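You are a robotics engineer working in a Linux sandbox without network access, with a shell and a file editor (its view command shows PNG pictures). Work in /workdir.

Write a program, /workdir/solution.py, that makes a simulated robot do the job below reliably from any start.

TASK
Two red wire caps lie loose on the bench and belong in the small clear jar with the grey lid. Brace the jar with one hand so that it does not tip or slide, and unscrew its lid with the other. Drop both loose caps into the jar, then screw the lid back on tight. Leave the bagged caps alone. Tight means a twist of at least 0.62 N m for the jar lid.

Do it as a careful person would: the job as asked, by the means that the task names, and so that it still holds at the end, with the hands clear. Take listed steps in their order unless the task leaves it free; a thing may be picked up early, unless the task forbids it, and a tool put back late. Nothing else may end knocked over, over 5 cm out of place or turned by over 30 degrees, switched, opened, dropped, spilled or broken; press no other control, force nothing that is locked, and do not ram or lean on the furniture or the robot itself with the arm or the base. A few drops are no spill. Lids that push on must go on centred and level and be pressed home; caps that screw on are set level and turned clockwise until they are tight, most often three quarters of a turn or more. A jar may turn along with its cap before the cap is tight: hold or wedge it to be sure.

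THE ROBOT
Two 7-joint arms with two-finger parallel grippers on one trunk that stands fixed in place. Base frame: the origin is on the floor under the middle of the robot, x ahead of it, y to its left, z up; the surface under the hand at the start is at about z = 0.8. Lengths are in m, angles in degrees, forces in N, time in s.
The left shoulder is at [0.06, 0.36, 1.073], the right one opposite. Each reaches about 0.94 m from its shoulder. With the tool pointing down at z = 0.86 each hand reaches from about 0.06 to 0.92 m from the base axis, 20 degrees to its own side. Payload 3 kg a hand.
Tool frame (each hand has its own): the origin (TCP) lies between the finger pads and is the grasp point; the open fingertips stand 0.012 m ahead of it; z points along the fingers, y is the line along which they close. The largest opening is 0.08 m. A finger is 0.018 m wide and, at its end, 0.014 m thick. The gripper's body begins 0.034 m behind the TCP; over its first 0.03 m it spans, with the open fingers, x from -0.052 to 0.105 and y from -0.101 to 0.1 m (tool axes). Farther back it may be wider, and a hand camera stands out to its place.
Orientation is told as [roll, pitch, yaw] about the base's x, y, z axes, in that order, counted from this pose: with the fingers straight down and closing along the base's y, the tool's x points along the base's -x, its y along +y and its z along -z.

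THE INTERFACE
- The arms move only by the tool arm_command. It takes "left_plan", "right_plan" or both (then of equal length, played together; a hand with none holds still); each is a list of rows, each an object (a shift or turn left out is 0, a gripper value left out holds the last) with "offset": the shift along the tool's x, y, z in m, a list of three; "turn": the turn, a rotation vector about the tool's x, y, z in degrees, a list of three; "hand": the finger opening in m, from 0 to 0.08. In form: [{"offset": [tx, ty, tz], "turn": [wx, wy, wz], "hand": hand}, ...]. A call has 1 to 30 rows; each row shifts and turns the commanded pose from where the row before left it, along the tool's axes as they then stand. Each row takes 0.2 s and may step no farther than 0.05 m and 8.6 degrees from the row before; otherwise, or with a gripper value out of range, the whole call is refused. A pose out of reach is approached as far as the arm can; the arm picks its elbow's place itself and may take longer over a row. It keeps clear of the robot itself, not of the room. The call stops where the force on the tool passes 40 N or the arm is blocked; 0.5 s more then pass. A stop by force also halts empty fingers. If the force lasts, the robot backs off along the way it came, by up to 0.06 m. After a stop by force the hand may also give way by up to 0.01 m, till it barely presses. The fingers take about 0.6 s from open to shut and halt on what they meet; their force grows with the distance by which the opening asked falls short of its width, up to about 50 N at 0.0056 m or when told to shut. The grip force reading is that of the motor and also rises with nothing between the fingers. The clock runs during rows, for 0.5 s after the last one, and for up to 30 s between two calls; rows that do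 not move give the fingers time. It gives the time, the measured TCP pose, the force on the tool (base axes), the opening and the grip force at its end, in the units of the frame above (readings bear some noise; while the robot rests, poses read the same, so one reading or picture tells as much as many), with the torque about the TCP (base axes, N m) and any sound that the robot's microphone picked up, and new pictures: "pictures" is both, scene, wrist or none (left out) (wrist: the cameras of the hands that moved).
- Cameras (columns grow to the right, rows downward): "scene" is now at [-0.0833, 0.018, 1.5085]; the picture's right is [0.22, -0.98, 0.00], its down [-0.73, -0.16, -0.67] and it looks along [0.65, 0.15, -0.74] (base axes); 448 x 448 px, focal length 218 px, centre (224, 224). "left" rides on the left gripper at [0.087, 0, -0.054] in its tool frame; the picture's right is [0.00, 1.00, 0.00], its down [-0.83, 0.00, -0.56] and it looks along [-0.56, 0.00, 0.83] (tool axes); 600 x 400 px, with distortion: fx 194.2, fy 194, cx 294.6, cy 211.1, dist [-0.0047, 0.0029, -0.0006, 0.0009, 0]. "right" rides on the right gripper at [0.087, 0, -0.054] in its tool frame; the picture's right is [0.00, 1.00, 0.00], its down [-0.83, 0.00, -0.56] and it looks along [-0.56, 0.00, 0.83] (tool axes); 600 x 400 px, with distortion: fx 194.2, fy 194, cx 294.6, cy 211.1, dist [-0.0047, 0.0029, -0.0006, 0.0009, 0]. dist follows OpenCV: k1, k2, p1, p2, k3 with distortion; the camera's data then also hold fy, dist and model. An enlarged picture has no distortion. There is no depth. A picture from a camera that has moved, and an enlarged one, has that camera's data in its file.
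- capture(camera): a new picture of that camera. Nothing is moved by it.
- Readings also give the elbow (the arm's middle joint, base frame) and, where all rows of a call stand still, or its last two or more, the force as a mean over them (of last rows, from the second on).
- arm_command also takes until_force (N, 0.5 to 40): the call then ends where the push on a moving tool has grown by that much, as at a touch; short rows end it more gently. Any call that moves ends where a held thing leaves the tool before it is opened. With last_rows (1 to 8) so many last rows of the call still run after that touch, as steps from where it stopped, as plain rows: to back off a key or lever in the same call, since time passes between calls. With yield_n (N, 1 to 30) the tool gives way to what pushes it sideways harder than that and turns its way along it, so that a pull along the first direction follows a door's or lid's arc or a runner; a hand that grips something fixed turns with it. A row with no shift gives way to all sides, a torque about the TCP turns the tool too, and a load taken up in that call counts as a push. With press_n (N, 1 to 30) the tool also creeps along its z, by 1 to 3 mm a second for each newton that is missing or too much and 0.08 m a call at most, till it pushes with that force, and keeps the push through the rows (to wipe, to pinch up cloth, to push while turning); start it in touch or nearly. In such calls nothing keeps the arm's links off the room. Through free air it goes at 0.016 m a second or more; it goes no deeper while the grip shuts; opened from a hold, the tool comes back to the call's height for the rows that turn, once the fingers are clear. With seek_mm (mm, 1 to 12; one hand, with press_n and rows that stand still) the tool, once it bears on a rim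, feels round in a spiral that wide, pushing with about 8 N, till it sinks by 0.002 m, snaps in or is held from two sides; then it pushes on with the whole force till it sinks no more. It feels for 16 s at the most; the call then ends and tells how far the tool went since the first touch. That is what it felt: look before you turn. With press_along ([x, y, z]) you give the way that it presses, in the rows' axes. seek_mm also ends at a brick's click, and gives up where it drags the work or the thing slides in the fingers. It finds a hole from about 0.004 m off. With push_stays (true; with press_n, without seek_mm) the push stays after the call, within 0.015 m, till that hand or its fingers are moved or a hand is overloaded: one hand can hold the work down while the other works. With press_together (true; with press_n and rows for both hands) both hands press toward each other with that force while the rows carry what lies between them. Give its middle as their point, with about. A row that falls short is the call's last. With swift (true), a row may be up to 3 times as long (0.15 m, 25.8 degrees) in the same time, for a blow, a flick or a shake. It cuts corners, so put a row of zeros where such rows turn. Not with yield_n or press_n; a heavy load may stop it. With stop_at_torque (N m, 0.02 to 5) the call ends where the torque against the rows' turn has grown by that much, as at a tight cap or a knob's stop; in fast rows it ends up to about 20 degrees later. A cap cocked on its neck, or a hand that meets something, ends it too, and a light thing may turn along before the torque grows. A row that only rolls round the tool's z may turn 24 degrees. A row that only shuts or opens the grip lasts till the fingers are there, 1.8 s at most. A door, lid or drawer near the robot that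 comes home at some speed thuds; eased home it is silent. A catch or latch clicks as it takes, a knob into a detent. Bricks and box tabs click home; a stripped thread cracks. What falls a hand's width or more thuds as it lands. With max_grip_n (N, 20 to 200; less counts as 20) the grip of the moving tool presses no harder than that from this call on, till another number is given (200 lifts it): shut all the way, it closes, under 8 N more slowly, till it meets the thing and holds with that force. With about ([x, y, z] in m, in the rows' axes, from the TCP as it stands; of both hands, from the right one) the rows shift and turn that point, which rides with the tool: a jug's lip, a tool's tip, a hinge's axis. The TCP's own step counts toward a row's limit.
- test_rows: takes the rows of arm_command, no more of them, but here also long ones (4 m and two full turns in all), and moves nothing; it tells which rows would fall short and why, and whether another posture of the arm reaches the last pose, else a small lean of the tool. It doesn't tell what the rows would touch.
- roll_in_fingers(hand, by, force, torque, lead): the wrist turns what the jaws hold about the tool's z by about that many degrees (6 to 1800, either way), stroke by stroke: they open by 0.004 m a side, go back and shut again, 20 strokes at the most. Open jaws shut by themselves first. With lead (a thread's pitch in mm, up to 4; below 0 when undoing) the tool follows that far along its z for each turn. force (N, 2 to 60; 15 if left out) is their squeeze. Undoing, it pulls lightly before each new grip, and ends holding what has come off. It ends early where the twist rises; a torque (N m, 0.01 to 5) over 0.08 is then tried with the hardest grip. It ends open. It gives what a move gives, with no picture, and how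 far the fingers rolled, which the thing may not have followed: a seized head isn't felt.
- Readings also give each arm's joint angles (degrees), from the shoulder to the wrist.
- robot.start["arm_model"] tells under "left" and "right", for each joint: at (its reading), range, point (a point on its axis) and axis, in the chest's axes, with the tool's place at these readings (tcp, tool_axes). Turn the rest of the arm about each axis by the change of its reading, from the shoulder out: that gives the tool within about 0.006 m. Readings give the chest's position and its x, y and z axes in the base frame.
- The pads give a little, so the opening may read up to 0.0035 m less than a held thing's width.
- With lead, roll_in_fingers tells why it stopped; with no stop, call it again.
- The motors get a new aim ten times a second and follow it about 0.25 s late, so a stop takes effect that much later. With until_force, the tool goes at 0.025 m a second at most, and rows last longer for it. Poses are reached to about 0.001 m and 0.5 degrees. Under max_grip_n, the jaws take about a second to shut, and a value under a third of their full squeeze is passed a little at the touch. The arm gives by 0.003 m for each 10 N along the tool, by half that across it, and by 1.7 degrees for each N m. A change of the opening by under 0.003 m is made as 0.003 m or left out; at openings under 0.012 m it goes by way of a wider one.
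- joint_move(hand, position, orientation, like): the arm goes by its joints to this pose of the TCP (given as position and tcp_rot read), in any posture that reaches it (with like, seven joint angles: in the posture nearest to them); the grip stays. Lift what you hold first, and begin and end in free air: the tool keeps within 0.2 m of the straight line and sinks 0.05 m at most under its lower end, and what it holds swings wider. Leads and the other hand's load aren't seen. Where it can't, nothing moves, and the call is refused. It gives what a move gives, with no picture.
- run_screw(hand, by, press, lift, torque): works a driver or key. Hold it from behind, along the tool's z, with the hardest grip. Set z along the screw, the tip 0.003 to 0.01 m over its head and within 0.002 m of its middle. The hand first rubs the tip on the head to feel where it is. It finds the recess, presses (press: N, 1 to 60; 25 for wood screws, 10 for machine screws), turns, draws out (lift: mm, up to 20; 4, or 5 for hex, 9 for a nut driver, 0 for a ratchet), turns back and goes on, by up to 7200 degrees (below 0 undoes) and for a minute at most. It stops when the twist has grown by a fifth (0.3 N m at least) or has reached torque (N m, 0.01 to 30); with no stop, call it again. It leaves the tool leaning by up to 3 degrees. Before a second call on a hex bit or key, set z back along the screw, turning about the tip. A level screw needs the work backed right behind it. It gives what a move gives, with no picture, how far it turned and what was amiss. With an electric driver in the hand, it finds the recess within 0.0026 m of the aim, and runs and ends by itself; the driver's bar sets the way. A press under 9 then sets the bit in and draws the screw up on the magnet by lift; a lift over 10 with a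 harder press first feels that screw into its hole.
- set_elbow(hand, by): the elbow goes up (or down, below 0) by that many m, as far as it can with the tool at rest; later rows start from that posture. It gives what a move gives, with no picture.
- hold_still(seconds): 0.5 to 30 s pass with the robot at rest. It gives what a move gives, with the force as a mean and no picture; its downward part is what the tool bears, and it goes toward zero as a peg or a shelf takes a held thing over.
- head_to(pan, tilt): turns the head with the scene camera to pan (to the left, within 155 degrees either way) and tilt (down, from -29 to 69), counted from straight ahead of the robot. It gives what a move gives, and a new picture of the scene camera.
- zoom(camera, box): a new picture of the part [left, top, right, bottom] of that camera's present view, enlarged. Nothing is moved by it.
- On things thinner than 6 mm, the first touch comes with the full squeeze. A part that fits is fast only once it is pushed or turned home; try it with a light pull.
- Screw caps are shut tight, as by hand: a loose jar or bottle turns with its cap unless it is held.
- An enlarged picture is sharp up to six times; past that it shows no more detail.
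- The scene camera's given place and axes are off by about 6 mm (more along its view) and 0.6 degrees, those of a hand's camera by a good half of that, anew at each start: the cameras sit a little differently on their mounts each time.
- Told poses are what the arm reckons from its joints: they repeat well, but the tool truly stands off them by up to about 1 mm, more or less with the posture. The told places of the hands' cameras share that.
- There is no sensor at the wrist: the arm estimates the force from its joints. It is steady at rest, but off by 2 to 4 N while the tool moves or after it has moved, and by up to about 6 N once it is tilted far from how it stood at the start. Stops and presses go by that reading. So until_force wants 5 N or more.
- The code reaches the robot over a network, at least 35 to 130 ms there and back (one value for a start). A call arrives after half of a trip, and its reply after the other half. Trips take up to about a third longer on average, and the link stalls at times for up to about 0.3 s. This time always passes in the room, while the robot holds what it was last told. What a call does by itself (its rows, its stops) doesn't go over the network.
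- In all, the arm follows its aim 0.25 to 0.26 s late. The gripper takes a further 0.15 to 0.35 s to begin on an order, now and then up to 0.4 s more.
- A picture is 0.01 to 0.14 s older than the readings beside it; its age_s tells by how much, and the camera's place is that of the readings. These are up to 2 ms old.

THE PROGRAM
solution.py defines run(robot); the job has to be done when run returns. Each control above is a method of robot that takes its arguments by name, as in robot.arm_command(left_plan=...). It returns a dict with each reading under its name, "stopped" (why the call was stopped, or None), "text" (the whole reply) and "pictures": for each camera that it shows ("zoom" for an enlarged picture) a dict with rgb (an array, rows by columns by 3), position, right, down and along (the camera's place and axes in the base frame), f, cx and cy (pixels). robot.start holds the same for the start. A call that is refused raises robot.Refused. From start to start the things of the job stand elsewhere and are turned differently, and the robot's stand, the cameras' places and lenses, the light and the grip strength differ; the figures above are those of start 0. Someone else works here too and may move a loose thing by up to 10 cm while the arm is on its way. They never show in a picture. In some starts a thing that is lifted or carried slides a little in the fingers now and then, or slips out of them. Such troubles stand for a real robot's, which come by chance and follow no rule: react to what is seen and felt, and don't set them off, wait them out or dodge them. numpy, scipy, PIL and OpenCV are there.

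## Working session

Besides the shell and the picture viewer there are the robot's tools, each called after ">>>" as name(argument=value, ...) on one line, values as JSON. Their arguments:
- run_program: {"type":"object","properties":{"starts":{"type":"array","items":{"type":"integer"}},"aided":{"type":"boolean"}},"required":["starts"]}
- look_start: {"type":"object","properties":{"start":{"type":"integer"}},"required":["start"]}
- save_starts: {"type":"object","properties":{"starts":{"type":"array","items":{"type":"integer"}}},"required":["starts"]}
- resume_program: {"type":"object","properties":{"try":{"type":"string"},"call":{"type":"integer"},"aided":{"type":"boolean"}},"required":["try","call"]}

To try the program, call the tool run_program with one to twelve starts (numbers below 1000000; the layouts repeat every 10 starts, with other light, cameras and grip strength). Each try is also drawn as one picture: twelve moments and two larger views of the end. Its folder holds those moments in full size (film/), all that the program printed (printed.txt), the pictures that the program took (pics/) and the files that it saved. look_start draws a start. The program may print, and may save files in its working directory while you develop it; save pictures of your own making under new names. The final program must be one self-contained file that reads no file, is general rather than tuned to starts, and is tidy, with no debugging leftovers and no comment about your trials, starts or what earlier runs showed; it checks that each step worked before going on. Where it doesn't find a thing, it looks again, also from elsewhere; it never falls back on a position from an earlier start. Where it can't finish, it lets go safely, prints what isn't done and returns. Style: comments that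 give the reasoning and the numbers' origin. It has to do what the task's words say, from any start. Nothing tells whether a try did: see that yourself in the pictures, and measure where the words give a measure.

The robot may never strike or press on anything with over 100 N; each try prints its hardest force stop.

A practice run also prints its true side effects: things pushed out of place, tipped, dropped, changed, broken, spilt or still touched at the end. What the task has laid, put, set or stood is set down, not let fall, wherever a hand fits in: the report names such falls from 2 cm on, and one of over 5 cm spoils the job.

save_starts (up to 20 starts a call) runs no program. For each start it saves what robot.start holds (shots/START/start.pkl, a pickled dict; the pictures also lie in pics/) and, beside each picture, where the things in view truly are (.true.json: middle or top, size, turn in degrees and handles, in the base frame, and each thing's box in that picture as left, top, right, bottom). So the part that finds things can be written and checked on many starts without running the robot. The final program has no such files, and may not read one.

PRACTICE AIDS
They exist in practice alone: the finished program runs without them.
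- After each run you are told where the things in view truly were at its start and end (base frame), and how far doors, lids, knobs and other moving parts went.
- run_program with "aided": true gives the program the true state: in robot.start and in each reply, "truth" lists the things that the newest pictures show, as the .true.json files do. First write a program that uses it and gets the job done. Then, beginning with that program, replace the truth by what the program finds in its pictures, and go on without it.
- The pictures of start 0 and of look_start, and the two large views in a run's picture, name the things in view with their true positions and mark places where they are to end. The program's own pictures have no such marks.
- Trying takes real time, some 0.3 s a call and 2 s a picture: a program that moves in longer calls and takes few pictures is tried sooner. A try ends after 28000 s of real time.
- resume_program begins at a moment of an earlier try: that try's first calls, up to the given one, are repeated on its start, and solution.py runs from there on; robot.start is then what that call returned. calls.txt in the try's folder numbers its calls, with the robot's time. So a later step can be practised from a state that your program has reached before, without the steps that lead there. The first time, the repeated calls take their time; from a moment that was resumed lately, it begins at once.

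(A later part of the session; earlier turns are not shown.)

```bash
cd /workdir && sed -n 1,330p src/d_job.py
```

```text
# ------------------------------------------------------------------ moving

class Body:
    """The robot's controls, in terms of poses."""

    def __init__(self, robot):
        self.robot = robot
        self.now = robot.start      # the newest readings
        self.arms = {hand: Arm(robot.start, hand) for hand in HANDS}
        self.mounts = {}            # how each camera sits on its hand
        self.trails = {}            # for each hand that is shut, the way it has come since

    def pose(self, hand):
        turn = Rotation.from_euler("xyz", self.now[hand + "_tcp_rot"], degrees=True)
        return np.array(self.now[hand + "_position"]), turn.as_matrix() @ FINGERS_DOWN

    def shifted(self, hand, shift):
        position, rotation = self.pose(hand)
        return position + shift, rotation

    def miss(self, hand, pose):
        """How far a hand is off a pose; a degree counts as 1.7 mm, as at the body's ends."""
        position, rotation = self.pose(hand)
        return max(np.linalg.norm(position - pose[0]), 0.1 * np.linalg.norm(turn_vector(rotation.T @ pose[1])))

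    def opening(self, hand):
        return self.now[hand + "_opening"]

    def holding(self, hand):
        return hand in self.trails and self.opening(hand) > CAP_R

    def check_grip(self, hand):
        if not self.holding(hand):
            raise Again(f"the {hand} hand has lost what it held")

    def look(self, hand):
        picture, pose = self.robot.capture(camera=hand)["pictures"][hand], self.pose(hand)
        return View(picture, pose, self.mounts.setdefault(hand, told_mount(picture, pose)))

    def play(self, hand, rows, **options):
        """Run rows, 30 to a call; returns why they were stopped, if they were."""
        for first in range(0, len(rows), 30):
            self.now = self.robot.arm_command(**{hand + "_plan": rows[first:first + 30]}, **options)
            if self.now["stopped"]:
                return self.now["stopped"]
        return None

    def glide(self, hand, *poses, pace=0.03, turn=8.0, **options):
        """Go through poses along straight lines, by `pace` and `turn` a row at most."""
        rows, last = [], self.pose(hand)
        for pose in poses:
            start, count = last, steps_between(last, pose, pace, turn)
            for index in range(count):
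                ahead = between(start, pose, (index + 1) / count)
                rows.append({"offset": (last[1].T @ (ahead[0] - last[0])).tolist(),
                             "turn": np.degrees(turn_vector(last[1].T @ ahead[1])).tolist()})
                last = ahead
        return self.play(hand, rows, **options)

    def move(self, hand, *poses, within=0.004, **options):
        """Glide through free air, and make sure of getting there."""
        stopped = self.glide(hand, *poses, **options)
        for _ in range(2):
            if not stopped and within < self.miss(hand, poses[-1]) < 0.02:
                stopped = self.glide(hand, poses[-1])
        if stopped or self.miss(hand, poses[-1]) > 0.004:
            raise Again(f"the {hand} hand did not get where it should ({stopped or 'out of reach'})")

    def creep(self, hand, pose):
        """Move close to things: slowly, exactly, and no further at a bump."""
        self.move(hand, pose, pace=0.005, within=0.0012, until_force=BUMP)

    def travel(self, hand, pose, joints=None):
        """Go by the joints from one pose at travelling height to another."""
        if self.miss(hand, pose) < 0.004:
            return
        joints = self.arms[hand].posture(pose) if joints is None else joints
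        with warnings.catch_warnings():
            warnings.simplefilter("ignore")     # any split of roll and yaw will do at gimbal lock
            angles = Rotation.from_matrix(pose[1] @ FINGERS_DOWN).as_euler("xyz", degrees=True)
        like = {} if joints is None else {"like": joints.tolist()}
        self.now = self.robot.joint_move(hand=hand, position=pose[0].tolist(), orientation=angles.tolist(), **like)
        if self.now["stopped"] or self.miss(hand, pose) > 0.01:
            raise Again(f"the {hand} arm did not get where it should ({self.now['stopped']})")

    def rest(self, hand):
        """Take an empty hand straight up, open it, and go to its first lookout."""
        position, rotation = self.pose(hand)
        if position[2] < TRAVEL_Z - 0.01:
            self.glide(hand, (position + 0.02 * UP, rotation), (at_height(position, TRAVEL_Z), rotation))
        if self.opening(hand) < OPEN - 0.003:
            self.trails.pop(hand, None)
            self.play(hand, [{"hand": OPEN}])
        self.travel(hand, lookout(hand, *LOOKOUTS[0]))

    def grip(self, hand, name, widths=(0.058, 0.076), force=200):
        """Shut the fingers on a thing, and tell by its width that they have it.

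        Jar and lid read 0.068 to 0.072, and the jar's neck about 7 mm less.
        """
        self.trails[hand] = []
        self.play(hand, [{"hand": 0.0}], max_grip_n=force)
        if not widths[0] < self.opening(hand) < widths[1]:
            raise Again(f"the {name} is not in the grip")

    def release(self, hand):
        """Open by 12 mm, which the jar's mouth has room for."""
        self.trails.pop(hand, None)
        self.play(hand, [{"hand": min(self.opening(hand) + 0.012, OPEN)}])

    def carry(self, hand, *poses, pace=0.02, **options):
        """Move with a thing in the hand, noting the way back."""
        for pose in poses:
            self.trails[hand].append(self.pose(hand))
            self.move(hand, pose, pace=pace, **options)
            self.check_grip(hand)

    def set_down(self, hand, pose):
        """Lower a held thing until it stands, at most 3 mm past the pose, and let go."""
        self.glide(hand, (pose[0] - 0.003 * UP, pose[1]), pace=0.002, until_force=TOUCH)
        self.check_grip(hand)
        self.release(hand)

    def back_out(self, hand):
        """Put what a hand still holds back where it came from, and go to rest."""
        if self.holding(hand):
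            trail = self.trails[hand]
            while len(trail) > 1 and self.holding(hand):
                self.glide(hand, trail.pop(), pace=0.005, until_force=BUMP)
            if trail and self.holding(hand):
                self.glide(hand, trail.pop(), pace=0.003, until_force=TOUCH)
            self.release(hand)
        self.rest(hand)

    def calibrate(self, hand):
        """Measure how the hand's camera sits; where the bench's grain does not tell, try elsewhere."""
        for x, y in ((0.58, 0.25), (0.62, 0.15), (0.56, 0.36)):
            self.travel(hand, lookout(hand, x, y, TRAVEL_Z, 0, 0))
            views = [self.look(hand)]
            for pose in ((x, y, TRAVEL_Z, -80, 0), (x, y, TRAVEL_Z, 80, 0), (x + 0.08, y, TRAVEL_Z - 0.04, 0, -25)):
                self.move(hand, lookout(hand, *pose), turn=8.5)
                views.append(self.look(hand))
            self.rest(hand)
            mount = fit_mount(views, self.mounts[hand])
            if mount is not None:
                self.mounts[hand] = mount
                return
        print(f"The {hand} camera's mount could not be measured; going by its told place.")


# ----------------------------------------------------------------- the job

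def seated(lid):
    """Whether a lid sits on the thread, at most 3.5 mm over its home.

    Lying on the rim it is 10 mm over it; hanging on the rim 6 mm, and 6 degrees off level.
    """
    return lid.middle[2] < LID_TOP + 0.0052 and lid.slant < 4


class Job(Body):
    """The steps of the job, and what is known of the things."""

    def __init__(self, robot):
        super().__init__(robot)
        self.views = []             # the newest views over the bench
        self.jar = None             # where the jar stands
        self.home = None            # where it stood, if it had to be moved
        self.lid = None             # where the lid lies; None while it is on the jar
        self.tight = True           # the jar comes shut
        self.hold = None            # the newest Hold
        self.braced = False
        self.overstated = 0.0       # by how much the bracing hand's camera sees the jar too high
        self.caps = []              # the loose caps in sight
        self.passed_over = []       # places with no cap on a closer look, or one out of reach
        self.dropped = 0            # caps let go in the jar
        self.missing = 0            # caps that no lookout shows

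    @property
    def jar_now(self):
        return SHUT_JAR if self.lid is None else OPEN_JAR

    def posts(self, but=None):
        """What stands on the bench, but for the thing at the given place."""
        posts = [Post(cap.place, CAP_H / 2, BENCH + CAP_H) for cap in self.caps]
        posts.append(Post(self.jar, JAR_R, LID_TOP))
        if self.lid is not None:
            posts.append(Post(self.lid, JAR_R, BENCH + LID_H))
        return [post for post in posts if but is None or apart(post.place, but) > 0.001]

    def free(self, spots, but):
        """Those spots in the middle of the bench that leave room for a finger beside a Round thing.

        The bare ones come first, and of these the ones with room for a whole hand.
        """
        gaps = [(room(spot[None], self.posts(but)), spot) for spot in spots
                if 0.48 < spot[0] < 0.80 and abs(spot[1]) < 0.42]
        ranks = [((not bare(self.views, spot), gap < 0.11), spot) for gap, spot in gaps if gap > 0.075]
        return [spot for _, spot in sorted(ranks, key=lambda rank: rank[0])]

    # -- looking

    def survey(self):
        """Find the jar, its lid and the loose caps, from more and more places while one is missing."""
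        self.views, sought = [], LOOSE_CAPS - self.dropped
        for place in LOOKOUTS:
            for hand in HANDS:
                self.travel(hand, lookout(hand, *place))
                self.views.append(self.look(hand))
                self.rest(hand)
            jar = find_jar(self.views)
            if jar is not None:
                lid = None if self.lid is None else find_lid(self.views, jar)
                caps = [cap for cap in find_caps(self.views, jar)
                        if all(apart(cap.place, spot) > 0.015 for spot in self.passed_over)]
                if (lid is None) == (self.lid is None) and len(caps) >= sought - self.missing:
                    break
        if jar is None or (lid is None) != (self.lid is None):
            raise Trouble(f"the {'jar' if jar is None else 'lid'} is nowhere to be seen")
        self.jar, self.lid, self.caps, self.missing = jar, lid, caps, max(sought - len(caps), 0)

    def locate(self, hand, thing, place):
        """The middle of a Round thing's outline, seen from close by."""
        seen = find_round(self.look(hand), thing, place)
        if seen is None or apart(seen, place) > 0.015:
            raise Again(f"the {thing.name} is not where it was")
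        return seen

    def see_lid(self, top=None):
        """The Fit of the lid on the braced jar, or of one held with its top near that point."""
        view = self.look(self.hold.brace)
        view.position -= self.overstated * UP
        lid = find_lid_close(view, at_height(self.jar, LID_TOP) if top is None else top)
        if lid is None:
            raise Again("the lid is not where it should be")
        return lid

    # -- moving the jar or the lid about

    def pick_up(self, thing, place, reach):
        """Come down on a Round thing, looking on the way, and grip it; returns its exact place."""
        hand, rotation, joints = reach
        self.travel(hand, (at_height(place, TRAVEL_Z), rotation), joints)
        for height in (0.08, 0.04):
            self.move(hand, (at_height(place, thing.grip + height), rotation))
            place = at_height(self.locate(hand, thing, place), 0)
        self.move(hand, (at_height(place, thing.grip + 0.025), rotation), within=0.001)
        self.creep(hand, (at_height(place, thing.grip), rotation))
        self.grip(hand, thing.name)
        return place

    def shift(self, thing, place, spots):
        """Set a Round thing down on the first of the spots that it can be carried to."""
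        for spot in spots:
            reach = plan_shift(self.arms, thing, place, spot, self.posts(but=place))
            if reach is not None:
                place = self.pick_up(thing, place, reach)
                way = [(at_height(at, thing.grip + thing.lift), reach.rotation) for at in (place, spot)]
                self.carry(reach.hand, *way, pace=0.01)
                self.set_down(reach.hand, (at_height(spot, thing.grip), reach.rotation))
                self.rest(reach.hand)
                return
        raise Trouble(f"the {thing.name} cannot be brought where it is needed")

    def move_jar(self, cap=None):
        """Bring the jar to the nearest spot that allows long strokes, and to which this cap can be carried."""
        if self.braced:
            raise Trouble("there is no room to lay the lid down")
        if self.home is None:
            self.home = self.jar
        spots = [spot for spot in grid(MIDDLE, 0, 0.24, 0.04).reshape(-1, 3) if apart(spot, self.jar) > 0.05]
        spots.sort(key=lambda spot: apart(spot, self.jar))
        self.shift(self.jar_now, self.jar,
                   (spot for spot in self.free(spots, but=self.jar)
                    if plan_hold(self.arms, spot, self.posts(but=self.jar), fars=[30.0])
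                    and (cap is None or plan_cap(self.arms, cap, spot, [Post(spot, JAR_R, LID_TOP)]))))

    def make_way(self, cap):
        """For a cap that neither hand can fetch: move what is to blame, or else pass it over."""
        to_lid = apart(cap.place, self.lid)
        if to_lid < JAR_R or plan_cap(self.arms, cap, MIDDLE, []) is None:
            self.passed_over.append(cap.place)
        elif to_lid < 0.085:        # an open finger reaches 0.034 from the cap
            self.shift(LYING_LID, self.lid, (spot for spot, _ in self.lid_spots(self.hold)))
        else:
            self.move_jar(cap)

    # -- bracing

    def choose_hold(self):
        """The Hold used before while it still works, since the lid lies to suit it; else the best, or None."""
        posts = self.posts(but=self.jar)
        if self.braced or self.hold and rate_hold(self.arms, self.hold, self.jar, posts) is not None:
            return self.hold
        return plan_hold(self.arms, self.jar, posts)

    def brace(self, hold):
        """Grip the jar from the side, looking at it all the way: the fingers pass it by only 4 mm."""
        if self.braced:
            return
        self.hold, hand = hold, hold.brace
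        self.travel(hand, hold.brace_pose(self.jar, 0.13, TRAVEL_Z))
        self.move(hand, hold.brace_pose(self.jar, 0.10, LID_TOP + 0.06))        # still wholly over the jar
        rough = find_jar([self.look(hand)])         # from the side, the heap seems 1 cm nearer than it is
        if rough is None or apart(rough + 0.01 * heading(hold.yaw), self.jar) > 0.02:
            raise Again("the jar is not where it was")
        for back, z in ((0.085, LID_TOP), (0.065, BRACE_Z), (0.04, BRACE_Z)):
            self.creep(hand, hold.brace_pose(self.jar, back, z))
            self.jar = at_height(self.locate(hand, self.jar_now, self.jar), 0)
        self.creep(hand, hold.brace_pose(self.jar))
        self.grip(hand, "jar")
        self.braced = True
        seen = self.locate(hand, self.jar_now, self.jar)
        self.jar, self.overstated = at_height(seen, 0), seen[2] - self.jar_now.z

    def unbrace(self):
        hand, self.braced = self.hold.brace, False
        self.release(hand)
        self.glide(hand, self.shifted(hand, -0.075 * heading(self.hold.yaw)), pace=0.015)
        self.rest(hand)

    # -- working the lid on the braced jar

    def reach_lid(self):
        hold = self.hold
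        self.travel(hold.turner, hold.aside(self.jar, TRAVEL_Z))
        self.move(hold.turner, hold.aside(self.jar, HOVER_Z + 0.015), hold.lid_pose(self.jar, HOVER_Z + 0.01))
```

```bash
cd /workdir && sed -n 331,800p src/d_job.py; cat dev/hook.py; cat dev/lg.sh
```

```text
    def leave_lid(self):
        hold = self.hold
        self.move(hold.turner, self.shifted(hold.turner, 0.025 * UP), hold.lid_pose(self.jar, HOVER_Z + 0.005),
                  hold.aside(self.jar, HOVER_Z + 0.015), pace=0.015)
        self.rest(hold.turner)

    def surround_lid(self, yaw):
        """Bring the open fingers round the lid, at this yaw; returns the lid's Fit."""
        hold, lid = self.hold, self.see_lid()
        if seated(lid):
            self.jar = at_height(lid.middle, 0)     # the jar rolls a few mm in the grip under a hard twist
        z, grip_z = self.pose(hold.turner)[0][2], lid.middle[2] + LID_GRIP
        if z > grip_z + 0.005:
            self.move(hold.turner, hold.lid_pose(lid.middle, z, yaw), within=0.001)
            self.creep(hold.turner, hold.lid_pose(lid.middle, grip_z, yaw))
        else:
            self.move(hold.turner, hold.lid_pose(lid.middle, grip_z, yaw), within=0.0012)
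        return lid

    def lift_lid(self, pull):
        """Try to lift the gripped lid off, with this force at most; returns whether it came."""
        hand = self.hold.turner
        start = self.pose(hand)
        self.trails[hand].append(start)
        stuck = self.glide(hand, (at_height(start[0], HOVER_Z), start[1]), pace=0.003, until_force=pull)
        if self.opening(hand) < JAR_R:
            raise Again("the lid has slipped out of the fingers")
        if stuck:
            self.glide(hand, start, pace=0.003, until_force=2 * BUMP)
        return not stuck

    def unscrew(self):
        """Turn the lid loose stroke by stroke, following its rise, and lift it off."""
        hold, hand, (first, last) = self.hold, self.hold.turner, self.hold.swing
        self.tight = False
        for turned in np.arange(last - first, 3 * THREAD, last - first):
            lid = self.surround_lid(first)
            self.grip(hand, "lid")
            if not seated(lid) and self.lift_lid(BUMP):     # turning would throw off a lid that only lies there
                return
            end = hold.lid_pose(lid.middle, lid.middle[2] + LID_GRIP + PITCH * (last - first), last)
            stopped = self.glide(hand, end, turn=7)
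            if stopped:
                raise Again(f"the lid hand did not finish its stroke ({stopped})")
            # The first stroke loses up to 35 degrees to the give of arms and pads.
            if turned > THREAD + 35 and self.lift_lid(TOUCH + 1):
                return
            self.release(hand)
        raise Trouble("the lid does not come off")

    def aim_lid(self, height):
        """Centre and level the held lid by sight, this high over its seat on the neck."""
        hand = self.hold.turner
        position, rotation = self.pose(hand)
        lid = self.see_lid(position - LID_GRIP * UP)
        if lid.slant > 8:       # righting more would bring the hands too close
            raise Again("the lid has tipped in the fingers")
        # The picture errs by up to 2.5 degrees, and that much the lid settles by itself.
        level = Rotation.from_rotvec([*-lid.tilt, 0]).as_matrix() if lid.slant > 2.5 else np.eye(3)
        top = at_height(self.jar, LID_TOP + PITCH * THREAD + height)
        self.carry(hand, (top + level @ (position - lid.middle), level @ rotation), pace=0.005, within=0.0008)

    def set_lid_on(self):
        """Set the hovering lid on the neck, and let go only once it is down over it."""
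        hand, height = self.hold.turner, 0.012      # from there its skirt ends 4 mm over the rim

        def down():
            self.check_grip(hand)
            # On the rim it stops 7 mm short of its seat.
            return self.pose(hand)[0][2] < over[0][2] - height + 0.0035 and seated(self.see_lid())

        self.aim_lid(height + 0.004)
        for _ in range(3):
            self.aim_lid(height)
            over = self.pose(hand)
            self.glide(hand, self.shifted(hand, -(height + 0.003) * UP), pace=0.002, until_force=TOUCH)
            done = down()
            if not done:        # it has just 1 mm of play, no more than the aim errs by, so feel for the neck
                self.play(hand, [{}, {}], press_n=8, seek_mm=5, press_along=(-over[1][2]).tolist())
                done = down()
            if done:
                self.release(hand)
                self.lid = None
                return
            self.glide(hand, (at_height(self.pose(hand)[0], over[0][2]), over[1]), pace=0.003, until_force=BUMP)
        raise Again("the lid does not slip over the neck")

    def twist(self):
        """The clockwise twist on the lid: the mean of what the two arms feel."""
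        return (self.now[self.hold.turner + "_wrist_torque"][2] - self.now[self.hold.brace + "_wrist_torque"][2]) / 2

    def tighten(self):
        """Screw the lid on; returns whether it is then tight, all the way down and level.

        The twist reads true only at rest, so the lid is turned in steps. It
        rises by 0.055 N m a degree at the end, hence the small last steps.
        """
        hand, (first, last) = self.hold.turner, self.hold.swing
        strained = 0
        for _ in np.arange(0, 2 * THREAD, last - first):
            if not seated(self.surround_lid(last)):
                return False
            idle, yaw, twist, press = self.twist(), last, 0, 0.001      # 1 mm down presses with about 3 N
            self.grip(hand, "lid")
            axis = self.pose(hand)[1].T @ UP
            while yaw > first + 2:
                step = min(yaw - first, 8 if twist < 0.4 else 3)
                stopped = self.play(hand, [{"turn": (-step * axis).tolist(),
                                            "offset": (-(PITCH * step + press) * axis).tolist()}])
                if stopped:
                    raise Again(f"the lid hand did not finish its stroke ({stopped})")
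                yaw, twist, press = yaw - step, self.twist() - idle, 0
                # Over 0.8 for long without rising further, it is tight and the jar turns along.
                strained += step if twist > 0.8 else 0
                if twist >= TIGHT or strained > 20:
                    self.release(hand)
                    lid = self.see_lid()    # its height reads to 1 mm; a cocked lid jams near the thread's start
                    return seated(lid) and lid.middle[2] < LID_TOP + 0.6 * PITCH * THREAD
            self.release(hand)
        return False

    # -- the three steps of the job

    def lid_spots(self, hold):
        """Spots for the lid, each with its Reach; first those beyond the jar from the bracing hand."""
        spots = [self.jar + distance * heading(hold.yaw + off)
                 for off in (0, 25, -25, 50, -50, 75, -75, 100, -100) for distance in (0.16, 0.20, 0.24)]
        for spot in self.free(spots, but=self.lid):
            reach = plan_lid(self.arms, hold, self.jar, spot, self.posts(but=self.lid))
            if reach is not None:
                yield spot, reach

    def open_jar(self):
        hold = self.choose_hold()
        spot, reach = next(self.lid_spots(hold), (None, None)) if hold else (None, None)
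        if spot is None:
            self.move_jar()
            return
        self.brace(hold)
        self.reach_lid()
        self.unscrew()
        self.carry(hold.turner, hold.aside(self.jar, HOVER_Z),
                   *((at_height(spot, z), reach.rotation) for z in (HOVER_Z, LYING_LID.grip + 0.012)))
        self.set_down(hold.turner, (at_height(spot, LYING_LID.grip), reach.rotation))
        self.lid = spot
        self.rest(hold.turner)
        self.unbrace()

    def grip_cap(self, cap):
        """Grip a cap across its length; returns the hand and its rotation for the drop, or None."""
        posts = self.posts(but=cap.place)
        for last_try in (False, False, True):
            plan = plan_cap(self.arms, cap, self.jar, posts)
            if plan is None:
                return None
            (hand, rotation, joints), drop = plan
            self.travel(hand, (at_height(cap.place, TRAVEL_Z), rotation), joints)
            self.play(hand, [{"hand": CAP_OPENING}])
            for height in (0.12, 0.06):
                self.move(hand, (at_height(cap.place, BENCH + height), rotation))
                near = [seen for seen in find_caps([self.look(hand)], self.jar) if apart(seen.place, cap.place) < 0.02]
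                if not near:
                    self.passed_over.append(cap.place)
                    raise Again("the cap is not where it was")
                cap = near[0]
            if last_try or cap.axis is None or askew(cap.axis, bearing((0, 0), rotation[:, 0])) < 25:
                break
            self.rest(hand)
        self.creep(hand, cap_pose(cap.place, rotation))
        self.grip(hand, "cap", (CAP_R, CAP_H + 0.004), force=20)        # the lightest grip there is
        return hand, drop

    def fetch_cap(self):
        cap = min(self.caps, key=lambda cap: apart(cap.place, self.jar))
        gripped = self.grip_cap(cap)
        if gripped is None:
            self.make_way(cap)
            return
        hand, drop = gripped
        # Up to 0.25 from the jar it is carried just over the other things, so that a slip is no fall.
        low = self.shifted(hand, 0.035 * UP)
        share = 1 - 0.25 / apart(low[0], self.jar)
        way = [low, between(low, (at_height(self.jar, low[0][2]), drop), share)] if share > 0.1 else [low]
        self.carry(hand, *way, (at_height(way[-1][0], RIM + 0.04), way[-1][1]))
        for _ in range(3):
            self.carry(hand, (at_height(self.jar, MOUTH_Z), drop))
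            view = self.look(hand)
            mouth = find_round(view, OPEN_JAR, self.jar)
            if mouth is not None:
                break
            rough = find_jar([view, self.look(OTHER[hand])])
            self.jar = self.jar if rough is None else rough
        else:
            raise Again("the jar's mouth is not to be seen")
        self.jar = at_height(mouth, 0)
        self.carry(hand, (at_height(mouth, RIM + 0.02), drop), within=0.0015)
        if self.opening(hand) < 2.5 * CAP_R:        # round a cap held by its ends the fingers would not fit in
            self.carry(hand, (at_height(mouth, RIM - 0.002), drop), pace=0.004, until_force=BUMP)
        self.release(hand)
        self.dropped, self.passed_over = self.dropped + 1, []
        self.rest(hand)

    def close_jar(self):
        hold = self.choose_hold()
        if hold is None:
            self.move_jar()
            return
        if self.lid is None:
            self.brace(hold)
            self.reach_lid()
        else:
            reach = plan_lid(self.arms, hold, self.jar, self.lid, self.posts(but=self.lid))
            if reach is None:
                self.shift(LYING_LID, self.lid, (spot for spot, _ in self.lid_spots(hold)))
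                return
            self.brace(hold)
            self.lid = self.pick_up(LYING_LID, self.lid, reach)
            self.carry(hold.turner, (at_height(self.lid, HOVER_Z), reach.rotation), hold.aside(self.jar, HOVER_Z),
                       hold.lid_pose(self.jar, HOVER_Z, hold.swing[1]))
            self.set_lid_on()
        self.tight = self.tighten()
        self.leave_lid()
        if self.tight:
            self.unbrace()
        else:
            print("The lid is not on straight; taking it off to start over.")
            self.open_jar()

    # -- going through them

    def next_step(self):
        """Look at how things stand, and return the step that is due, or None."""
        if not self.braced:
            self.survey()
        if self.caps:
            return self.open_jar if self.lid is None else self.fetch_cap
        if not self.tight:
            return self.close_jar
        if self.home is not None and apart(self.jar, self.home) > 0.015:
            return lambda: self.shift(SHUT_JAR, self.jar, [self.home])
        return None

    def recover(self):
        """Free the hands after a setback. The jar stays braced if the lid is on it, which may be loose."""
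        self.now = self.robot.hold_still(seconds=1.5)       # a fallen thing comes to rest, empty fingers shut
        for hand in HANDS:
            if not (self.braced and hand == self.hold.brace):
                self.back_out(hand)
        if self.braced:
            try:
                self.see_lid()
                self.lid = None
            except Again:
                self.lid = self.jar     # off the jar; the next survey tells where
            if self.lid is not None or not self.holding(self.hold.brace):
                self.unbrace()

    def work(self):
        for hand in HANDS:
            self.rest(hand)
        for hand in HANDS:
            self.calibrate(hand)
        setback = False
        for _ in range(20):     # with no setback it takes 5 rounds, or 7 if the jar has to be moved
            try:
                if setback:
                    self.recover()
                step = self.next_step()
                if step is None:
                    return
                step()
                setback = False
            except (Again, self.robot.Refused) as why:
                print(f"Looking again, since {why}.")
                setback = True
        raise Trouble("there were too many setbacks")

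    def undone(self):
        items = ((self.dropped < LOOSE_CAPS or self.caps, "not both loose caps are known to be in the jar"),
                 (not self.tight, "the lid is not screwed on tight"),
                 (self.home is not None and apart(self.jar, self.home) > 0.015, "the jar is not back in its place"))
        return [text for due, text in items if due]


def run(robot):
    job = Job(robot)
    try:
        job.work()
    except Exception as why:        # whatever the cause, nothing is left in the hands
        print(f"Giving up, since {why}.")
        try:
            job.recover()
            if job.braced:
                job.unbrace()
        except (Again, robot.Refused) as why:
            print(f"The hands could not be cleared, since {why}.")
    undone = job.undone()
    print("Not done: " + "; ".join(undone) + "." if undone else "Both caps are in the jar, and its lid is tight.")


# ======================= dev hook (record only) =======================
import pickle,sys,io,contextlib,traceback,time as _time
np.set_printoptions(precision=4,suppress=True,linewidth=200)
REC=[]; LAST={}; JOB=[]; LOG=io.StringIO()
def log(*a): print(f"[{JOB[0].now['time_s'] if JOB else 0:6.1f}]",*a,file=LOG)
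def _mm(a): return np.round(np.asarray(a)*1000,1)
def _look(self,hand):
    if not JOB: JOB.append(self)
    r=self.robot.capture(camera=hand)
    T=[t for t in r.get('truth',[]) if t['name'] in('plastic jar','jar lid','wire cap')]
    tag=sys._getframe(1).f_code.co_name+'<'+sys._getframe(2).f_code.co_name
    picture,pose=r['pictures'][hand],self.pose(hand)
    m=self.mounts.setdefault(hand,told_mount(picture,pose))
    REC.append(dict(tag=tag,hand=hand,pic=picture,truth=T,time=self.now['time_s'],open=self.lid is not None,mount=m,read={k:v for k,v in self.now.items() if k.startswith(('left_','right_'))}))
    LAST.clear()
    for t in T: LAST.setdefault(t['name'],[]).append(t)
    return View(picture,pose,m)
Body.look=_look
def _err(name,p,dz=None):
    if p is None or name not in LAST: return ''
    t=min(LAST[name],key=lambda t:apart(t['centre'],p)); e=np.array(p)-t['centre']
    return f"err {_mm(e[:2]) if dz is None else _mm(e-[0,0,dz])} true yaw {t['yaw']} tilt {t['tilt']}"
BEST=[0]
_refine=Edges.refine
def refine_(self,*a,**k):
    f=_refine(self,*a,**k); BEST.append(f.score); return f
Edges.refine=refine_
def wrap(name,show):
    f=globals()[name]
    def g(*a,**k):
        BEST[:]=[0]; t=_time.process_time(); r=f(*a,**k); log(f"#{len(REC)-1}",name,show(r,*a),f"{_time.process_time()-t:.1f}s"); return r
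    globals()[name]=g
wrap('find_round',lambda r,v,th,g:f"{sys._getframe(3).f_code.co_name} {th.name} {r if r is None else (r[:2],_mm(r[2]-th.z))} sc {max(BEST):.2f} "+_err('jar lid' if th.shape==LID else 'plastic jar',r))
wrap('find_lid',lambda r,*a:f"{r if r is None else r[:2]} sc {np.round(BEST[1:],2)} "+_err('jar lid',r))
wrap('find_jar',lambda r,*a:f"{r if r is None else r[:2]} "+_err('plastic jar',r))
wrap('find_caps',lambda r,*a:str([(c.place[:2].round(3).tolist(),None if c.axis is None else round(c.axis),_err('wire cap',c.place)) for c in r]))
wrap('find_lid_close',lambda r,*a:f"None {max(BEST):.2f}" if r is None else f"{r.middle[:2]} h {_mm(r.middle[2]-LID_TOP)} sl {r.slant:.1f} sc {r.score:.2f} n {len(BEST)//2} "+_err('jar lid',r.middle,.00675)+(f" jar {LAST['plastic jar'][0]['centre'][:2]} {LAST['plastic jar'][0]['yaw']}" if 'plastic jar' in LAST else ''))
wrap('fit_mount',lambda r,v,t:None if r is None else f"{_mm((r-t)[:3])} {np.degrees((r-t)[3:]).round(2)}")
wrap('plan_hold',lambda r,a,j,*x:f"{j[:2]} {r}")
def _rs(r):
    return r and f"{r.hand} z {r.rotation[:,2].round(2)} yaw {bearing((0,0),-r.rotation[:,0]):.0f}"
wrap('plan_cap',lambda r,*a:r and _rs(r[0]))
wrap('plan_lid',lambda r,a,h,j,p,*x:f"{p[:2]} {_rs(r)}")
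wrap('plan_shift',lambda r,a,t,s,e,*x:f"{s[:2]}->{e[:2]} {_rs(r)}")
_play=Body.play
def play_(self,hand,rows,**o):
    r=_play(self,hand,rows,**o); c=sys._getframe(1).f_code.co_name; c2=sys._getframe(2).f_code.co_name
    if r or c in('grip','set_lid_on') or c2 in('unscrew','set_down','set_lid_on','lift_lid'): log('  ',c,c2,hand,(r or '')[:90],self.pose(hand)[0],self.opening(hand),'F',self.now[hand+'_force'],f"tw {self.twist():.2f}" if self.braced else '',self.now.get('sound') or '')
    if c=='tighten': LOG.write(f" {self.now[hand+'_wrist_torque'][2]:.2f}/{-self.now[OTHER[hand]+'_wrist_torque'][2]:.2f}")
    return r
Body.play=play_
for _n in ('open_jar','fetch_cap','close_jar','move_jar','shift','recover','brace','unbrace','survey'):
    def _w(n=_n,f=getattr(Job,_n)):
        def g(self,*a,**k):
            log('==',n)
            try: return f(self,*a,**k)
            except Exception as e:
                log('!!',n,repr(e)[:200],*([] if isinstance(e,(Again,Trouble)) else [traceback.format_exc()])); raise
        setattr(Job,n,g)
    _w()
_run=run
def run(robot):
    try: _run(robot)
    finally:
        open('log.txt','w').write(LOG.getvalue()); pickle.dump(REC,open('rec.pkl','wb'))
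        if JOB: print('t',JOB[0].now['time_s'],'cpu',round(_time.process_time()))
#!/bin/sh
sed -E 's/^ [-0-9. \/]+\[/[/; s/stopped in row/row/; s/the force on the tool changed by as much as was asked; the c[a-z]*/TOUCH/; s/; the commanded[a-z ]*//; s/ [0-9.]+s$//; s/true yaw/ty/g' runs/$1/log.txt | cut -c1-${2:-200}
```

```bash
cd /workdir && cat dev/vis.py dev/v25.py dev/v22.py dev/v26.py dev/e7.py dev/inject.py; ls runs; ls runs/016*157*
```

```text
import sys,pickle,time,os,glob
exec(''.join(open('/workdir/src/'+f).read() for f in('a_head.py','b_view.py','b2_find.py')))
np.set_printoptions(precision=2,suppress=True,linewidth=200)
RUNS=['008_start0']+[f'009_start{s}' for s in (1,3,7,8,9,20,24,26)]
def load(run): return pickle.load(open(f'/workdir/runs/{run}/rec.pkl','rb'))
def pose(r,h=None):
    h=h or r['hand']; rd=r['read']
    return np.array(rd[h+'_position']),Rotation.from_euler('xyz',rd[h+'_tcp_rot'],degrees=True).as_matrix()@FINGERS_DOWN
def mounts(run,R=None,fresh=False):
    f=f'/workdir/runs/{run}/mounts2.pkl'
    if os.path.exists(f) and not fresh: return pickle.load(open(f,'rb'))
    R=R or load(run); M={}
    for h,k in (('left',0),('right',4)):
        t=told_mount(R[k]['pic'],pose(R[k]))
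        M[h]=fit_mount([View(r['pic'],pose(r),t) for r in R[k:k+4]],t)
    pickle.dump(M,open(f,'wb')); return M
def view(r,M): return View(r['pic'],pose(r),M[r['hand']])
def tr(r,name): return [t for t in r['truth'] if t['name']==name]
def view2(r): return View(r['pic'],pose(r),r['mount'])
exec(open('/workdir/dev/vis.py').read())
ims=[]; R=load('016_start147')
for i in (16,17,22):
    r=R[i]; L=tr(r,'jar lid'); v=view2(r); c=np.array(L[0]['centre'])+[0,0,.00675]; e=Edges(v)
    f=e.refine(LID,e.search(LID,box(c,.003,.001,[-.002,-.001,0,.001,.002])),free=3)
    inside=[(radius,0) for radius in (0.008,0.014,0.020,0.025,0.029)]
    px,n=outline(v,inside,f.middle); a,b=e.slopes(px,n); s=(a+b)/e.floor
    print(i,f.score,e.floor,np.mean(s>3),np.percentile(s,[50,75,90]),np.mean(s>8))
    im=cv2.resize(v.rgb.astype(np.uint8),None,fx=2,fy=2)
    for p,k in zip(px,s): 
        if k>3: cv2.circle(im,tuple(int(x) for x in (p+.5)*2),1,(255,0,0),-1)
    cx,cy=(v.pixels(c)*2).astype(int); ims.append(im[max(cy-160,0):max(cy-160,0)+360,cx-230:cx+230])
cv2.imwrite('dev/o.png',np.hstack(ims)[...,::-1])
exec(open('/workdir/dev/vis.py').read())
RR=sorted(os.path.basename(p) for p in glob.glob('/workdir/runs/01[12]_*'))
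rows=[]
for run in RR:
    R=load(run); level=0; line=[]
    for i,r in enumerate(R):
        L=tr(r,'jar lid'); J=tr(r,'plastic jar')
        if r['tag'].startswith('locate<brace') and J and apart(pose(r)[0],J[0]['centre'])<.015:
            th=OPEN_JAR if r['open'] else SHUT_JAR
            m=find_round(view2(r),th,J[0]['centre'])
            if m is None: print(run,i,'no round'); continue
            level=m[2]-th.z; line.append(f"|L{level*1e3:.1f}|")
        if not r['tag'].startswith('see_lid'): continue
        if run.endswith('115') and i>60: break
        if not L: continue
        v=view2(r); v.position[2]-=level; c=np.array(L[0]['centre'])+[0,0,.00675]
        g=at_height(J[0]['centre'],LID_TOP)+[.002,-.002,0] if 'set_lid_on' not in r['tag'] else c+[.001,-.001,.001]
        t0=time.process_time(); f=find_lid_close(v,g); dt=time.process_time()-t0
        if f is None or L[0]['tilt']>1.5 or f.slant>0 or dt>1: print('  ',run,i,r['tag'],'tilt',L[0]['tilt'],'dz',round((c[2]-LID_TOP)*1e3,1),f and (round(f.score,2),round(f.slant,1),((f.middle-c)*1e3).round(1)),f'{dt:.1f}s')
        if f is not None:
            line.append(f"{(f.middle[2]-LID_TOP)*1e3:.1f}")
            if L[0]['tilt']<=1.5: rows.append([f.score,apart(f.middle,c)*1e3,(f.middle[2]-c[2])*1e3,dt])
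    print(run,' '.join(line))
print(np.percentile(np.array(rows),[0,5,50,95,100],axis=0))
exec(open('/workdir/dev/vis.py').read())
# per run: error of the braced camera at the last brace look (tool axes), from the logs' records
RR=sorted(os.path.basename(p) for p in glob.glob('/workdir/runs/01[1246]_*'))
for run in RR:
    if not os.path.exists(f'/workdir/runs/{run}/rec.pkl'): continue
    R=load(run); out=[]
    for i,r in enumerate(R):
        J=tr(r,'plastic jar')
        if r['tag'].startswith('locate<brace') and J and apart(pose(r)[0],J[0]['centre'])<.015:
            th=OPEN_JAR if r['open'] else SHUT_JAR; m=find_round(view2(r),th,J[0]['centre']); p,Rm=pose(r)
            e=(m-at_height(J[0]['centre'],th.z))@Rm*1e3; t=(at_height(J[0]['centre'],p[2])-p)@Rm*1e3
            out.append(f"{r['hand'][0]} err(up,side,ahead) {e.round(1)} true side/ahead {t[1:].round(1)}")
    print(run[4:],*out)

def run(robot):
    j=Job(robot); hand='right'; out=[]
    def T(tag):
        r=robot.capture(camera=hand); t={t['name']:t for t in r['truth']}; ja=t.get('plastic jar')
        out.append(f"{tag} {j.pose(hand)[0]} {j.opening(hand)} jar {ja and (ja['centre'],ja['yaw'],ja['tilt'])}")
    j.release(hand); T('released')
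    z=robot.zoom(camera=hand,box=[340,240,420,320])
    j.play(hand,[{'hand':0.0}],max_grip_n=20); T('regrip')
    j.release(hand); T('released')
    for d in (0.008,0.022,0.045):
        j.glide(hand,j.shifted(hand,-d*heading(88.5)),pace=0.004); T(d)
        if d<.03: robot.zoom(camera=hand,box=[340,240,420,320])
    print('\n'.join(out))

# ======================= fault injection =======================
N={}
def nth(name,*which):
    N[name]=N.get(name,0)+1
    hit=N[name] in which
    if hit: log('** inject',name,N[name])
    return hit
_aim=Job.aim_lid
def aim(self,h):
    if nth('aim_again',2): raise Again('injected')
    jar=self.jar
    if h<0.013 and nth('aim_off',1,2): self.jar=jar+0.0025*heading(70+110*N['aim_off'])
    try: _aim(self,h)
    finally: self.jar=jar
Job.aim_lid=aim
_tighten=Job.tighten
def tighten(self):
    r=_tighten(self)
    return False if nth('tighten',1) else r
Job.tighten=tighten
_sur=Job.surround_lid
def sur(self,yaw):
    r=_sur(self,yaw)
    if nth('surround',3,11): raise Again('injected')
    return r
Job.surround_lid=sur
_fetch=Job.fetch_cap
def fetch(self):
    if nth('fetch_lid',1): return self.shift(LYING_LID,self.lid,(s for s,_ in self.lid_spots(self.hold) if apart(s,self.lid)>.05))
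    if nth('fetch_jar',2):
        self.home=self.jar
        spots=sorted(grid((0.64,0),0,0.24,0.04).reshape(-1,3),key=lambda s:apart(s,self.jar))
        return self.shift(self.jar_now,self.jar,(s for s in self.free(spots,but=self.jar) if apart(s,self.jar)>.07 and plan_hold(self.arms,s,self.posts(but=self.jar),fars=[30.0])))
    return _fetch(self)
Job.fetch_cap=fetch
_sd=Body.set_down
def sd(self,hand,pose):
    if nth('set_down',1): self.play(hand,[{'hand':.08}]); self.play(hand,[{'offset':(self.pose(hand)[1].T@UP*.03).tolist()}]); self.play(hand,[{'hand':0.0}])
    return _sd(self,hand,pose)
Body.set_down=sd
002_start0
003_start0
004_start0
005_start0
006_start0
006_start10
006_start20
006_start30
006_start40
006_start50
007_start0
008_start0
009_start1
009_start20
009_start24
009_start26
009_start3
009_start7
009_start8
009_start9
010_start2
011_start0
011_start2
011_start5
012_start101
012_start102
012_start103
012_start104
012_start105
012_start106
012_start107
012_start108
012_start109
012_start110
012_start115
012_start118
013_start102
014_start102
014_start115
014_start121
014_start123
014_start124
014_start126
015_start130
015_start133
015_start137
016_start140
016_start141
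016_start142
016_start143
016_start144
016_start145
016_start146
016_start147
016_start148
016_start149
016_start152
016_start157
017_start157
018_start157
019_start157
calls.txt
film
film.png
log.txt
pics
printed.txt
rec.pkl
solution.py
```

```bash
cd /workdir && dev/lg.sh 016_start157 170 | tail -60
```

```text
[ 100.5]    glide lift_lid left  [0.7608 0.1042 0.9289] 0.0706 F [0.4, 0.0, -2.3] tw -0.18 
[ 107.3]    glide set_down left row 8 (left hand): TOUCH [0.7603 0.2661 0.8176] 0.0706 F [0.1, 0.6, 0.6] tw -0.11 
[ 108.4]    release set_down left  [0.7603 0.2661 0.8176] 0.0799 F [0.1, 0.5, 0.6] tw -0.11 
[ 113.3] == unbrace
[ 120.9] == survey
[ 120.9] #21 find_jar [0.7583 0.1056] err [-2.7  2.6] ty -157.0 tilt 0
[ 120.9] #21 find_lid [0.7588 0.2664] sc [0.95 0.83] err [-2.2  1.4] ty 149.0 tilt 0
[ 120.9] #21 find_caps [([0.575, 0.176], None, 'err [-2.5  1.4] ty -11.0 tilt 0'), ([0.647, 0.322], None, 'err [-3.3  0.5] ty 48.0 tilt 0')]
[ 120.9] == fetch_cap
[ 120.9] #21 plan_cap left z [ 0.  0. -1.] yaw -15
[ 126.5] #22 find_caps [([0.576, 0.176], None, 'err [-1.9  0.9] ty -11.0 tilt 0'), ([0.648, 0.321], None, 'err [-2.4  0.3] ty 48.0 tilt 0')]
[ 127.5] #23 find_caps [([0.576, 0.176], None, 'err [-2.   0.5] ty -11.0 tilt 0'), ([0.647, 0.321], None, 'err [-2.8 -0.3] ty 48.0 tilt 0')]
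[ 133.1]    grip grip_cap left  [0.5764 0.1755 0.813 ] 0.0094 F [0.2, -0.3, 0.4]  
[ 138.2] #24 find_round g jar (array([0.7607, 0.1031]), np.float64(-1.8)) sc 0.74 err [-0.3  0.1] ty -157.0 tilt 0
[ 148.5] == survey
[ 148.5] #26 find_jar [0.7575 0.1055] err [-3.5  2.5] ty -157.0 tilt 0
[ 148.5] #26 find_lid [0.7585 0.267 ] sc [0.96 0.82] err [-2.5  2. ] ty 149.0 tilt 0
[ 148.5] #26 find_caps [([0.647, 0.322], None, 'err [-3.2  1.2] ty 48.0 tilt 0')]
[ 148.5] == fetch_cap
[ 148.5] #26 plan_cap left z [ 0.  0. -1.] yaw -0
[ 156.9] #27 find_caps [([0.648, 0.321], None, 'err [-1.9  0.4] ty 48.0 tilt 0')]
[ 158.1] #28 find_caps [([0.648, 0.321], None, 'err [-1.6 -0. ] ty 48.0 tilt 0')]
[ 163.7]    grip grip_cap left  [0.6482 0.322  0.8137] 0.0094 F [-0.4, -0.1, -0.9]  
[ 169.3] #29 find_round g jar (array([0.7604, 0.1029]), np.float64(-0.9)) sc 0.76 err [-0.6 -0.1] ty -157.0 tilt 0
[ 179.6] == survey
[ 179.6] #31 find_jar [0.761  0.1047] err [0.  1.7] ty -157.0 tilt 0
[ 179.6] #31 find_lid [0.7588 0.2667] sc [0.95 0.83] err [-2.2  1.7] ty 149.0 tilt 0
[ 179.6] #31 find_caps []
[ 179.6] == close_jar
[ 179.6] #31 plan_lid [0.7588 0.2667] left z [ 0.02 -0.42 -0.91] yaw -87
[ 179.6] == brace
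[ 185.3] #32 find_jar [0.7602 0.0908] err [ -0.8 -12.2] ty -157.0 tilt 0
[ 189.3] #33 find_round brace jar (array([0.7605, 0.1048]), np.float64(-1.6)) sc 0.79 err [-0.5  1.8] ty -157.0 tilt 0
[ 192.0] #34 find_round brace jar (array([0.7608, 0.104 ]), np.float64(-1.3)) sc 0.84 err [-0.2  1. ] ty -157.0 tilt 0
[ 193.8] #35 find_round brace jar (array([0.7608, 0.1038]), np.float64(-1.3)) sc 0.83 err [-0.2  0.8] ty -157.0 tilt 0
[ 197.6]    grip brace right  [0.7601 0.097  0.8583] 0.07 F [0.5, 3.1, -1.3]  
[ 197.6] #36 find_round brace jar (array([0.7605, 0.1036]), np.float64(-0.7)) sc 0.86 err [0.5 0.6] ty -157.0 tilt 0
[ 202.2] #37 find_round pick_up lid (array([0.7599, 0.2654]), np.float64(0.2)) sc 0.96 err [-1.1  0.4] ty 149.0 tilt 0
[ 203.3] #38 find_round pick_up lid (array([0.7601, 0.2653]), np.float64(0.1)) sc 0.95 err [-0.9  0.3] ty 149.0 tilt 0
[ 208.2]    grip pick_up left  [0.7609 0.2649 0.8169] 0.0704 F [-1.1, 0.4, -1.8] tw -0.18 
[ 212.9] #39 find_lid_close [0.7615 0.1047] h 23.3 sl 0.0 sc 0.69 n 2 err [ 0.5  1.7 -0.9] ty -177.0 tilt 0 jar [0.761, 0.103] -157.0
[ 214.8] #40 find_lid_close [0.7599 0.1034] h 18.8 sl 0.0 sc 0.54 n 2 err [-0.1  0.4 -0.5] ty -177.0 tilt 0 jar [0.761, 0.103] -157.0
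[ 218.8]    glide set_lid_on left  [0.7601 0.1031 0.9074] 0.0704 F [-1.8, -0.5, 6.2] tw -0.05 
[ 218.8] #41 find_lid_close [0.7608 0.1041] h 2.4 sl 0.0 sc 0.64 n 2 err [-0.2  1.1 -0.9] ty -177.0 tilt 0 jar [0.761, 0.103] -157.0
[ 220.4]    release set_lid_on left  [0.76   0.1034 0.9073] 0.0799 F [0.4, -0.5, -0.4] tw -0.10 
[ 220.4] #42 find_lid_close [0.7606 0.1043] h 2.5 sl 0.0 sc 0.73 n 2 err [-0.4  0.3 -0.8] ty -178.0 tilt 0 jar [0.761, 0.103] -157.0
[ 223.7]    grip tighten left  [0.7608 0.1036 0.9072] 0.0704 F [-1.4, -1.2, -1.2] tw -0.08 
[ 232.4] #43 find_lid_close [0.7611 0.104 ] h 2.1 sl 0.0 sc 0.69 n 2 err [ 0.1  1.  -0.2] ty 114.0 tilt 0 jar [0.761, 0.103] -158.0
[ 237.3]    grip tighten left  [0.7605 0.1034 0.9059] 0.0713 F [-2.5, -0.4, -0.5] tw -0.03 
[ 245.3] #44 find_lid_close [0.7609 0.1041] h 1.3 sl 0.0 sc 0.64 n 2 err [-0.1  1.1  0.1] ty 46.0 tilt 0 jar [0.761, 0.103] -158.0
[ 249.8]    grip tighten left  [0.7603 0.1035 0.9066] 0.07 F [0.1, -3.0, -0.4] tw -0.13 
[ 258.1] #45 find_lid_close [0.7608 0.104 ] h 0.4 sl 0.0 sc 0.64 n 2 err [-0.2  1.   0.1] ty -20.0 tilt 0 jar [0.761, 0.103] -158.0
[ 263.9]    grip tighten left  [0.7604 0.1036 0.9052] 0.0707 F [-1.5, -0.8, -0.5] tw -0.11 
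[ 274.2] #46 find_lid_close [0.7605 0.107 ] h -0.2 sl 0.0 sc 0.62 n 2 err [ 0.5  1.  -0.4] ty -85.0 tilt 0 jar [0.76, 0.106] -163.0
[ 279.9]    grip tighten left  [0.7594 0.1069 0.9042] 0.0707 F [-0.1, -0.8, -0.7] tw -0.21 
[ 281.8] #47 find_lid_close [0.7606 0.1054] h -0.4 sl 0.0 sc 0.55 n 2 err [-0.4  0.4 -0.6] ty -89.0 tilt 0 jar [0.761, 0.105] -164.0
[ 289.2] == unbrace
[ 296.9] == survey
[ 296.9] #49 find_jar [0.7647 0.1006] err [-2.3  2.6] ty 176.0 tilt 0
[ 296.9] #49 find_caps []
```

```bash
cd /workdir && grep -n "tighten" runs/016_start157/log.txt | cut -c1-260; sed -n 195,240p runs/016_start157/calls.txt | cut -c1-200; cat runs/017_start157/printed.txt runs/018_start157/printed.txt runs/019_start157/printed.txt | cut -c1-220; ls runs/019_start157/pics
```

```text
81:[ 223.7]    grip tighten left  [0.7608 0.1036 0.9072] 0.0704 F [-1.4, -1.2, -1.2] tw -0.08 
83:[ 237.3]    grip tighten left  [0.7605 0.1034 0.9059] 0.0713 F [-2.5, -0.4, -0.5] tw -0.03 
85:[ 249.8]    grip tighten left  [0.7603 0.1035 0.9066] 0.07 F [0.1, -3.0, -0.4] tw -0.13 
87:[ 263.9]    grip tighten left  [0.7604 0.1036 0.9052] 0.0707 F [-1.5, -0.8, -0.5] tw -0.11 
89:[ 279.9]    grip tighten left  [0.7594 0.1069 0.9042] 0.0707 F [-0.1, -0.8, -0.7] tw -0.21 
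195 260.8 s arm_command
196 261.5 s arm_command
197 262.3 s arm_command
198 263.9 s arm_command
199 264.7 s arm_command
200 265.4 s arm_command
201 266.2 s arm_command
202 267.1 s arm_command
203 267.9 s arm_command
204 268.6 s arm_command
205 269.4 s arm_command
206 270.1 s arm_command
207 270.9 s arm_command
208 271.7 s arm_command
209 272.4 s arm_command
210 274.2 s arm_command
211 274.2 s capture
212 276.8 s arm_command
213 277.5 s arm_command
214 278.3 s arm_command
215 279.9 s arm_command
216 280.7 s arm_command
217 281.8 s arm_command
218 281.9 s capture
219 285.0 s arm_command
220 286.5 s arm_command
221 289.2 s joint_move
222 290.4 s arm_command
223 291.9 s arm_command
224 293.9 s arm_command
225 296.9 s joint_move
226 296.9 s capture
227 297.0 s capture
start [0.7604 0.0973 0.8581] 0.0688 F [0.2, 3.4, -1.2] jar ([0.761, 0.106, 0.849], -164.0, 0) q [9.7, 73.4, 23.9, 57.3, 81.5, 59.7, 49.9]
released [0.7605 0.0971 0.8581] 0.0797 F [0.2, 3.3, -1.3] jar ([0.761, 0.106, 0.849], -164.0, 0) q [9.7, 73.4, 23.9, 57.3, 81.5, 59.7, 49.9]
out [0.7579 0.0223 0.8588] 0.0797 F [0.0, 3.4, -1.3] jar ([0.767, 0.099, 0.849], 176.0, 0) q [1.5, 67.0, 23.4, 69.3, 81.0, 64.0, 45.6]
rest [ 0.4798 -0.3299  1.1   ] 0.0797 F [1.2, 3.5, -0.6] jar ([0.767, 0.099, 0.849], 176.0, 0) q [4.0, -31.5, -0.9, 149.5, 3.7, 47.3, -14.0]
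released [0.7604 0.0973 0.8583] 0.0797 yaw 88.8 jar ([0.761, 0.106, 0.849], -164.0, 0)
0.003 [0.7604 0.0944 0.8587] 0.0797 yaw 88.8 jar ([0.761, 0.106, 0.849], -164.0, 0)
0.005 [0.76   0.0894 0.8588] 0.0797 yaw 88.7 jar ([0.762, 0.104, 0.849], -166.0, 0)
0.007 [0.7603 0.0819 0.858 ] 0.0797 yaw 88.8 jar ([0.765, 0.098, 0.849], -173.0, 0)
0.015 [0.7597 0.0675 0.8584] 0.0797 yaw 88.8 jar ([0.766, 0.088, 0.849], 178.0, 0)
0.045 [0.7583 0.0231 0.8588] 0.0797 yaw 88.8 jar ([0.766, 0.088, 0.849], 178.0, 0)
released [0.7604 0.0973 0.8583] 0.0797 jar ([0.761, 0.106, 0.849], -164.0, 0)
regrip [0.7604 0.0972 0.8581] 0.0695 jar ([0.761, 0.106, 0.849], -164.0, 0)
released [0.7604 0.0972 0.8581] 0.0799 jar ([0.761, 0.106, 0.849], -164.0, 0)
0.008 [0.7601 0.0887 0.858 ] 0.0799 jar ([0.763, 0.102, 0.849], -168.0, 0)
0.022 [0.7595 0.0672 0.8586] 0.0799 jar ([0.766, 0.086, 0.849], 177.0, 0)
0.045 [0.7582 0.0221 0.8586] 0.0799 jar ([0.766, 0.082, 0.849], 174.0, 0)
259_right.json
259_right.png
260_zoom.json
260_zoom.png
262_right.json
262_right.png
264_right.json
264_right.png
266_right.json
266_right.png
267_zoom.json
267_zoom.png
269_right.json
269_right.png
270_zoom.json
270_zoom.png
272_right.json
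272_right.png
```

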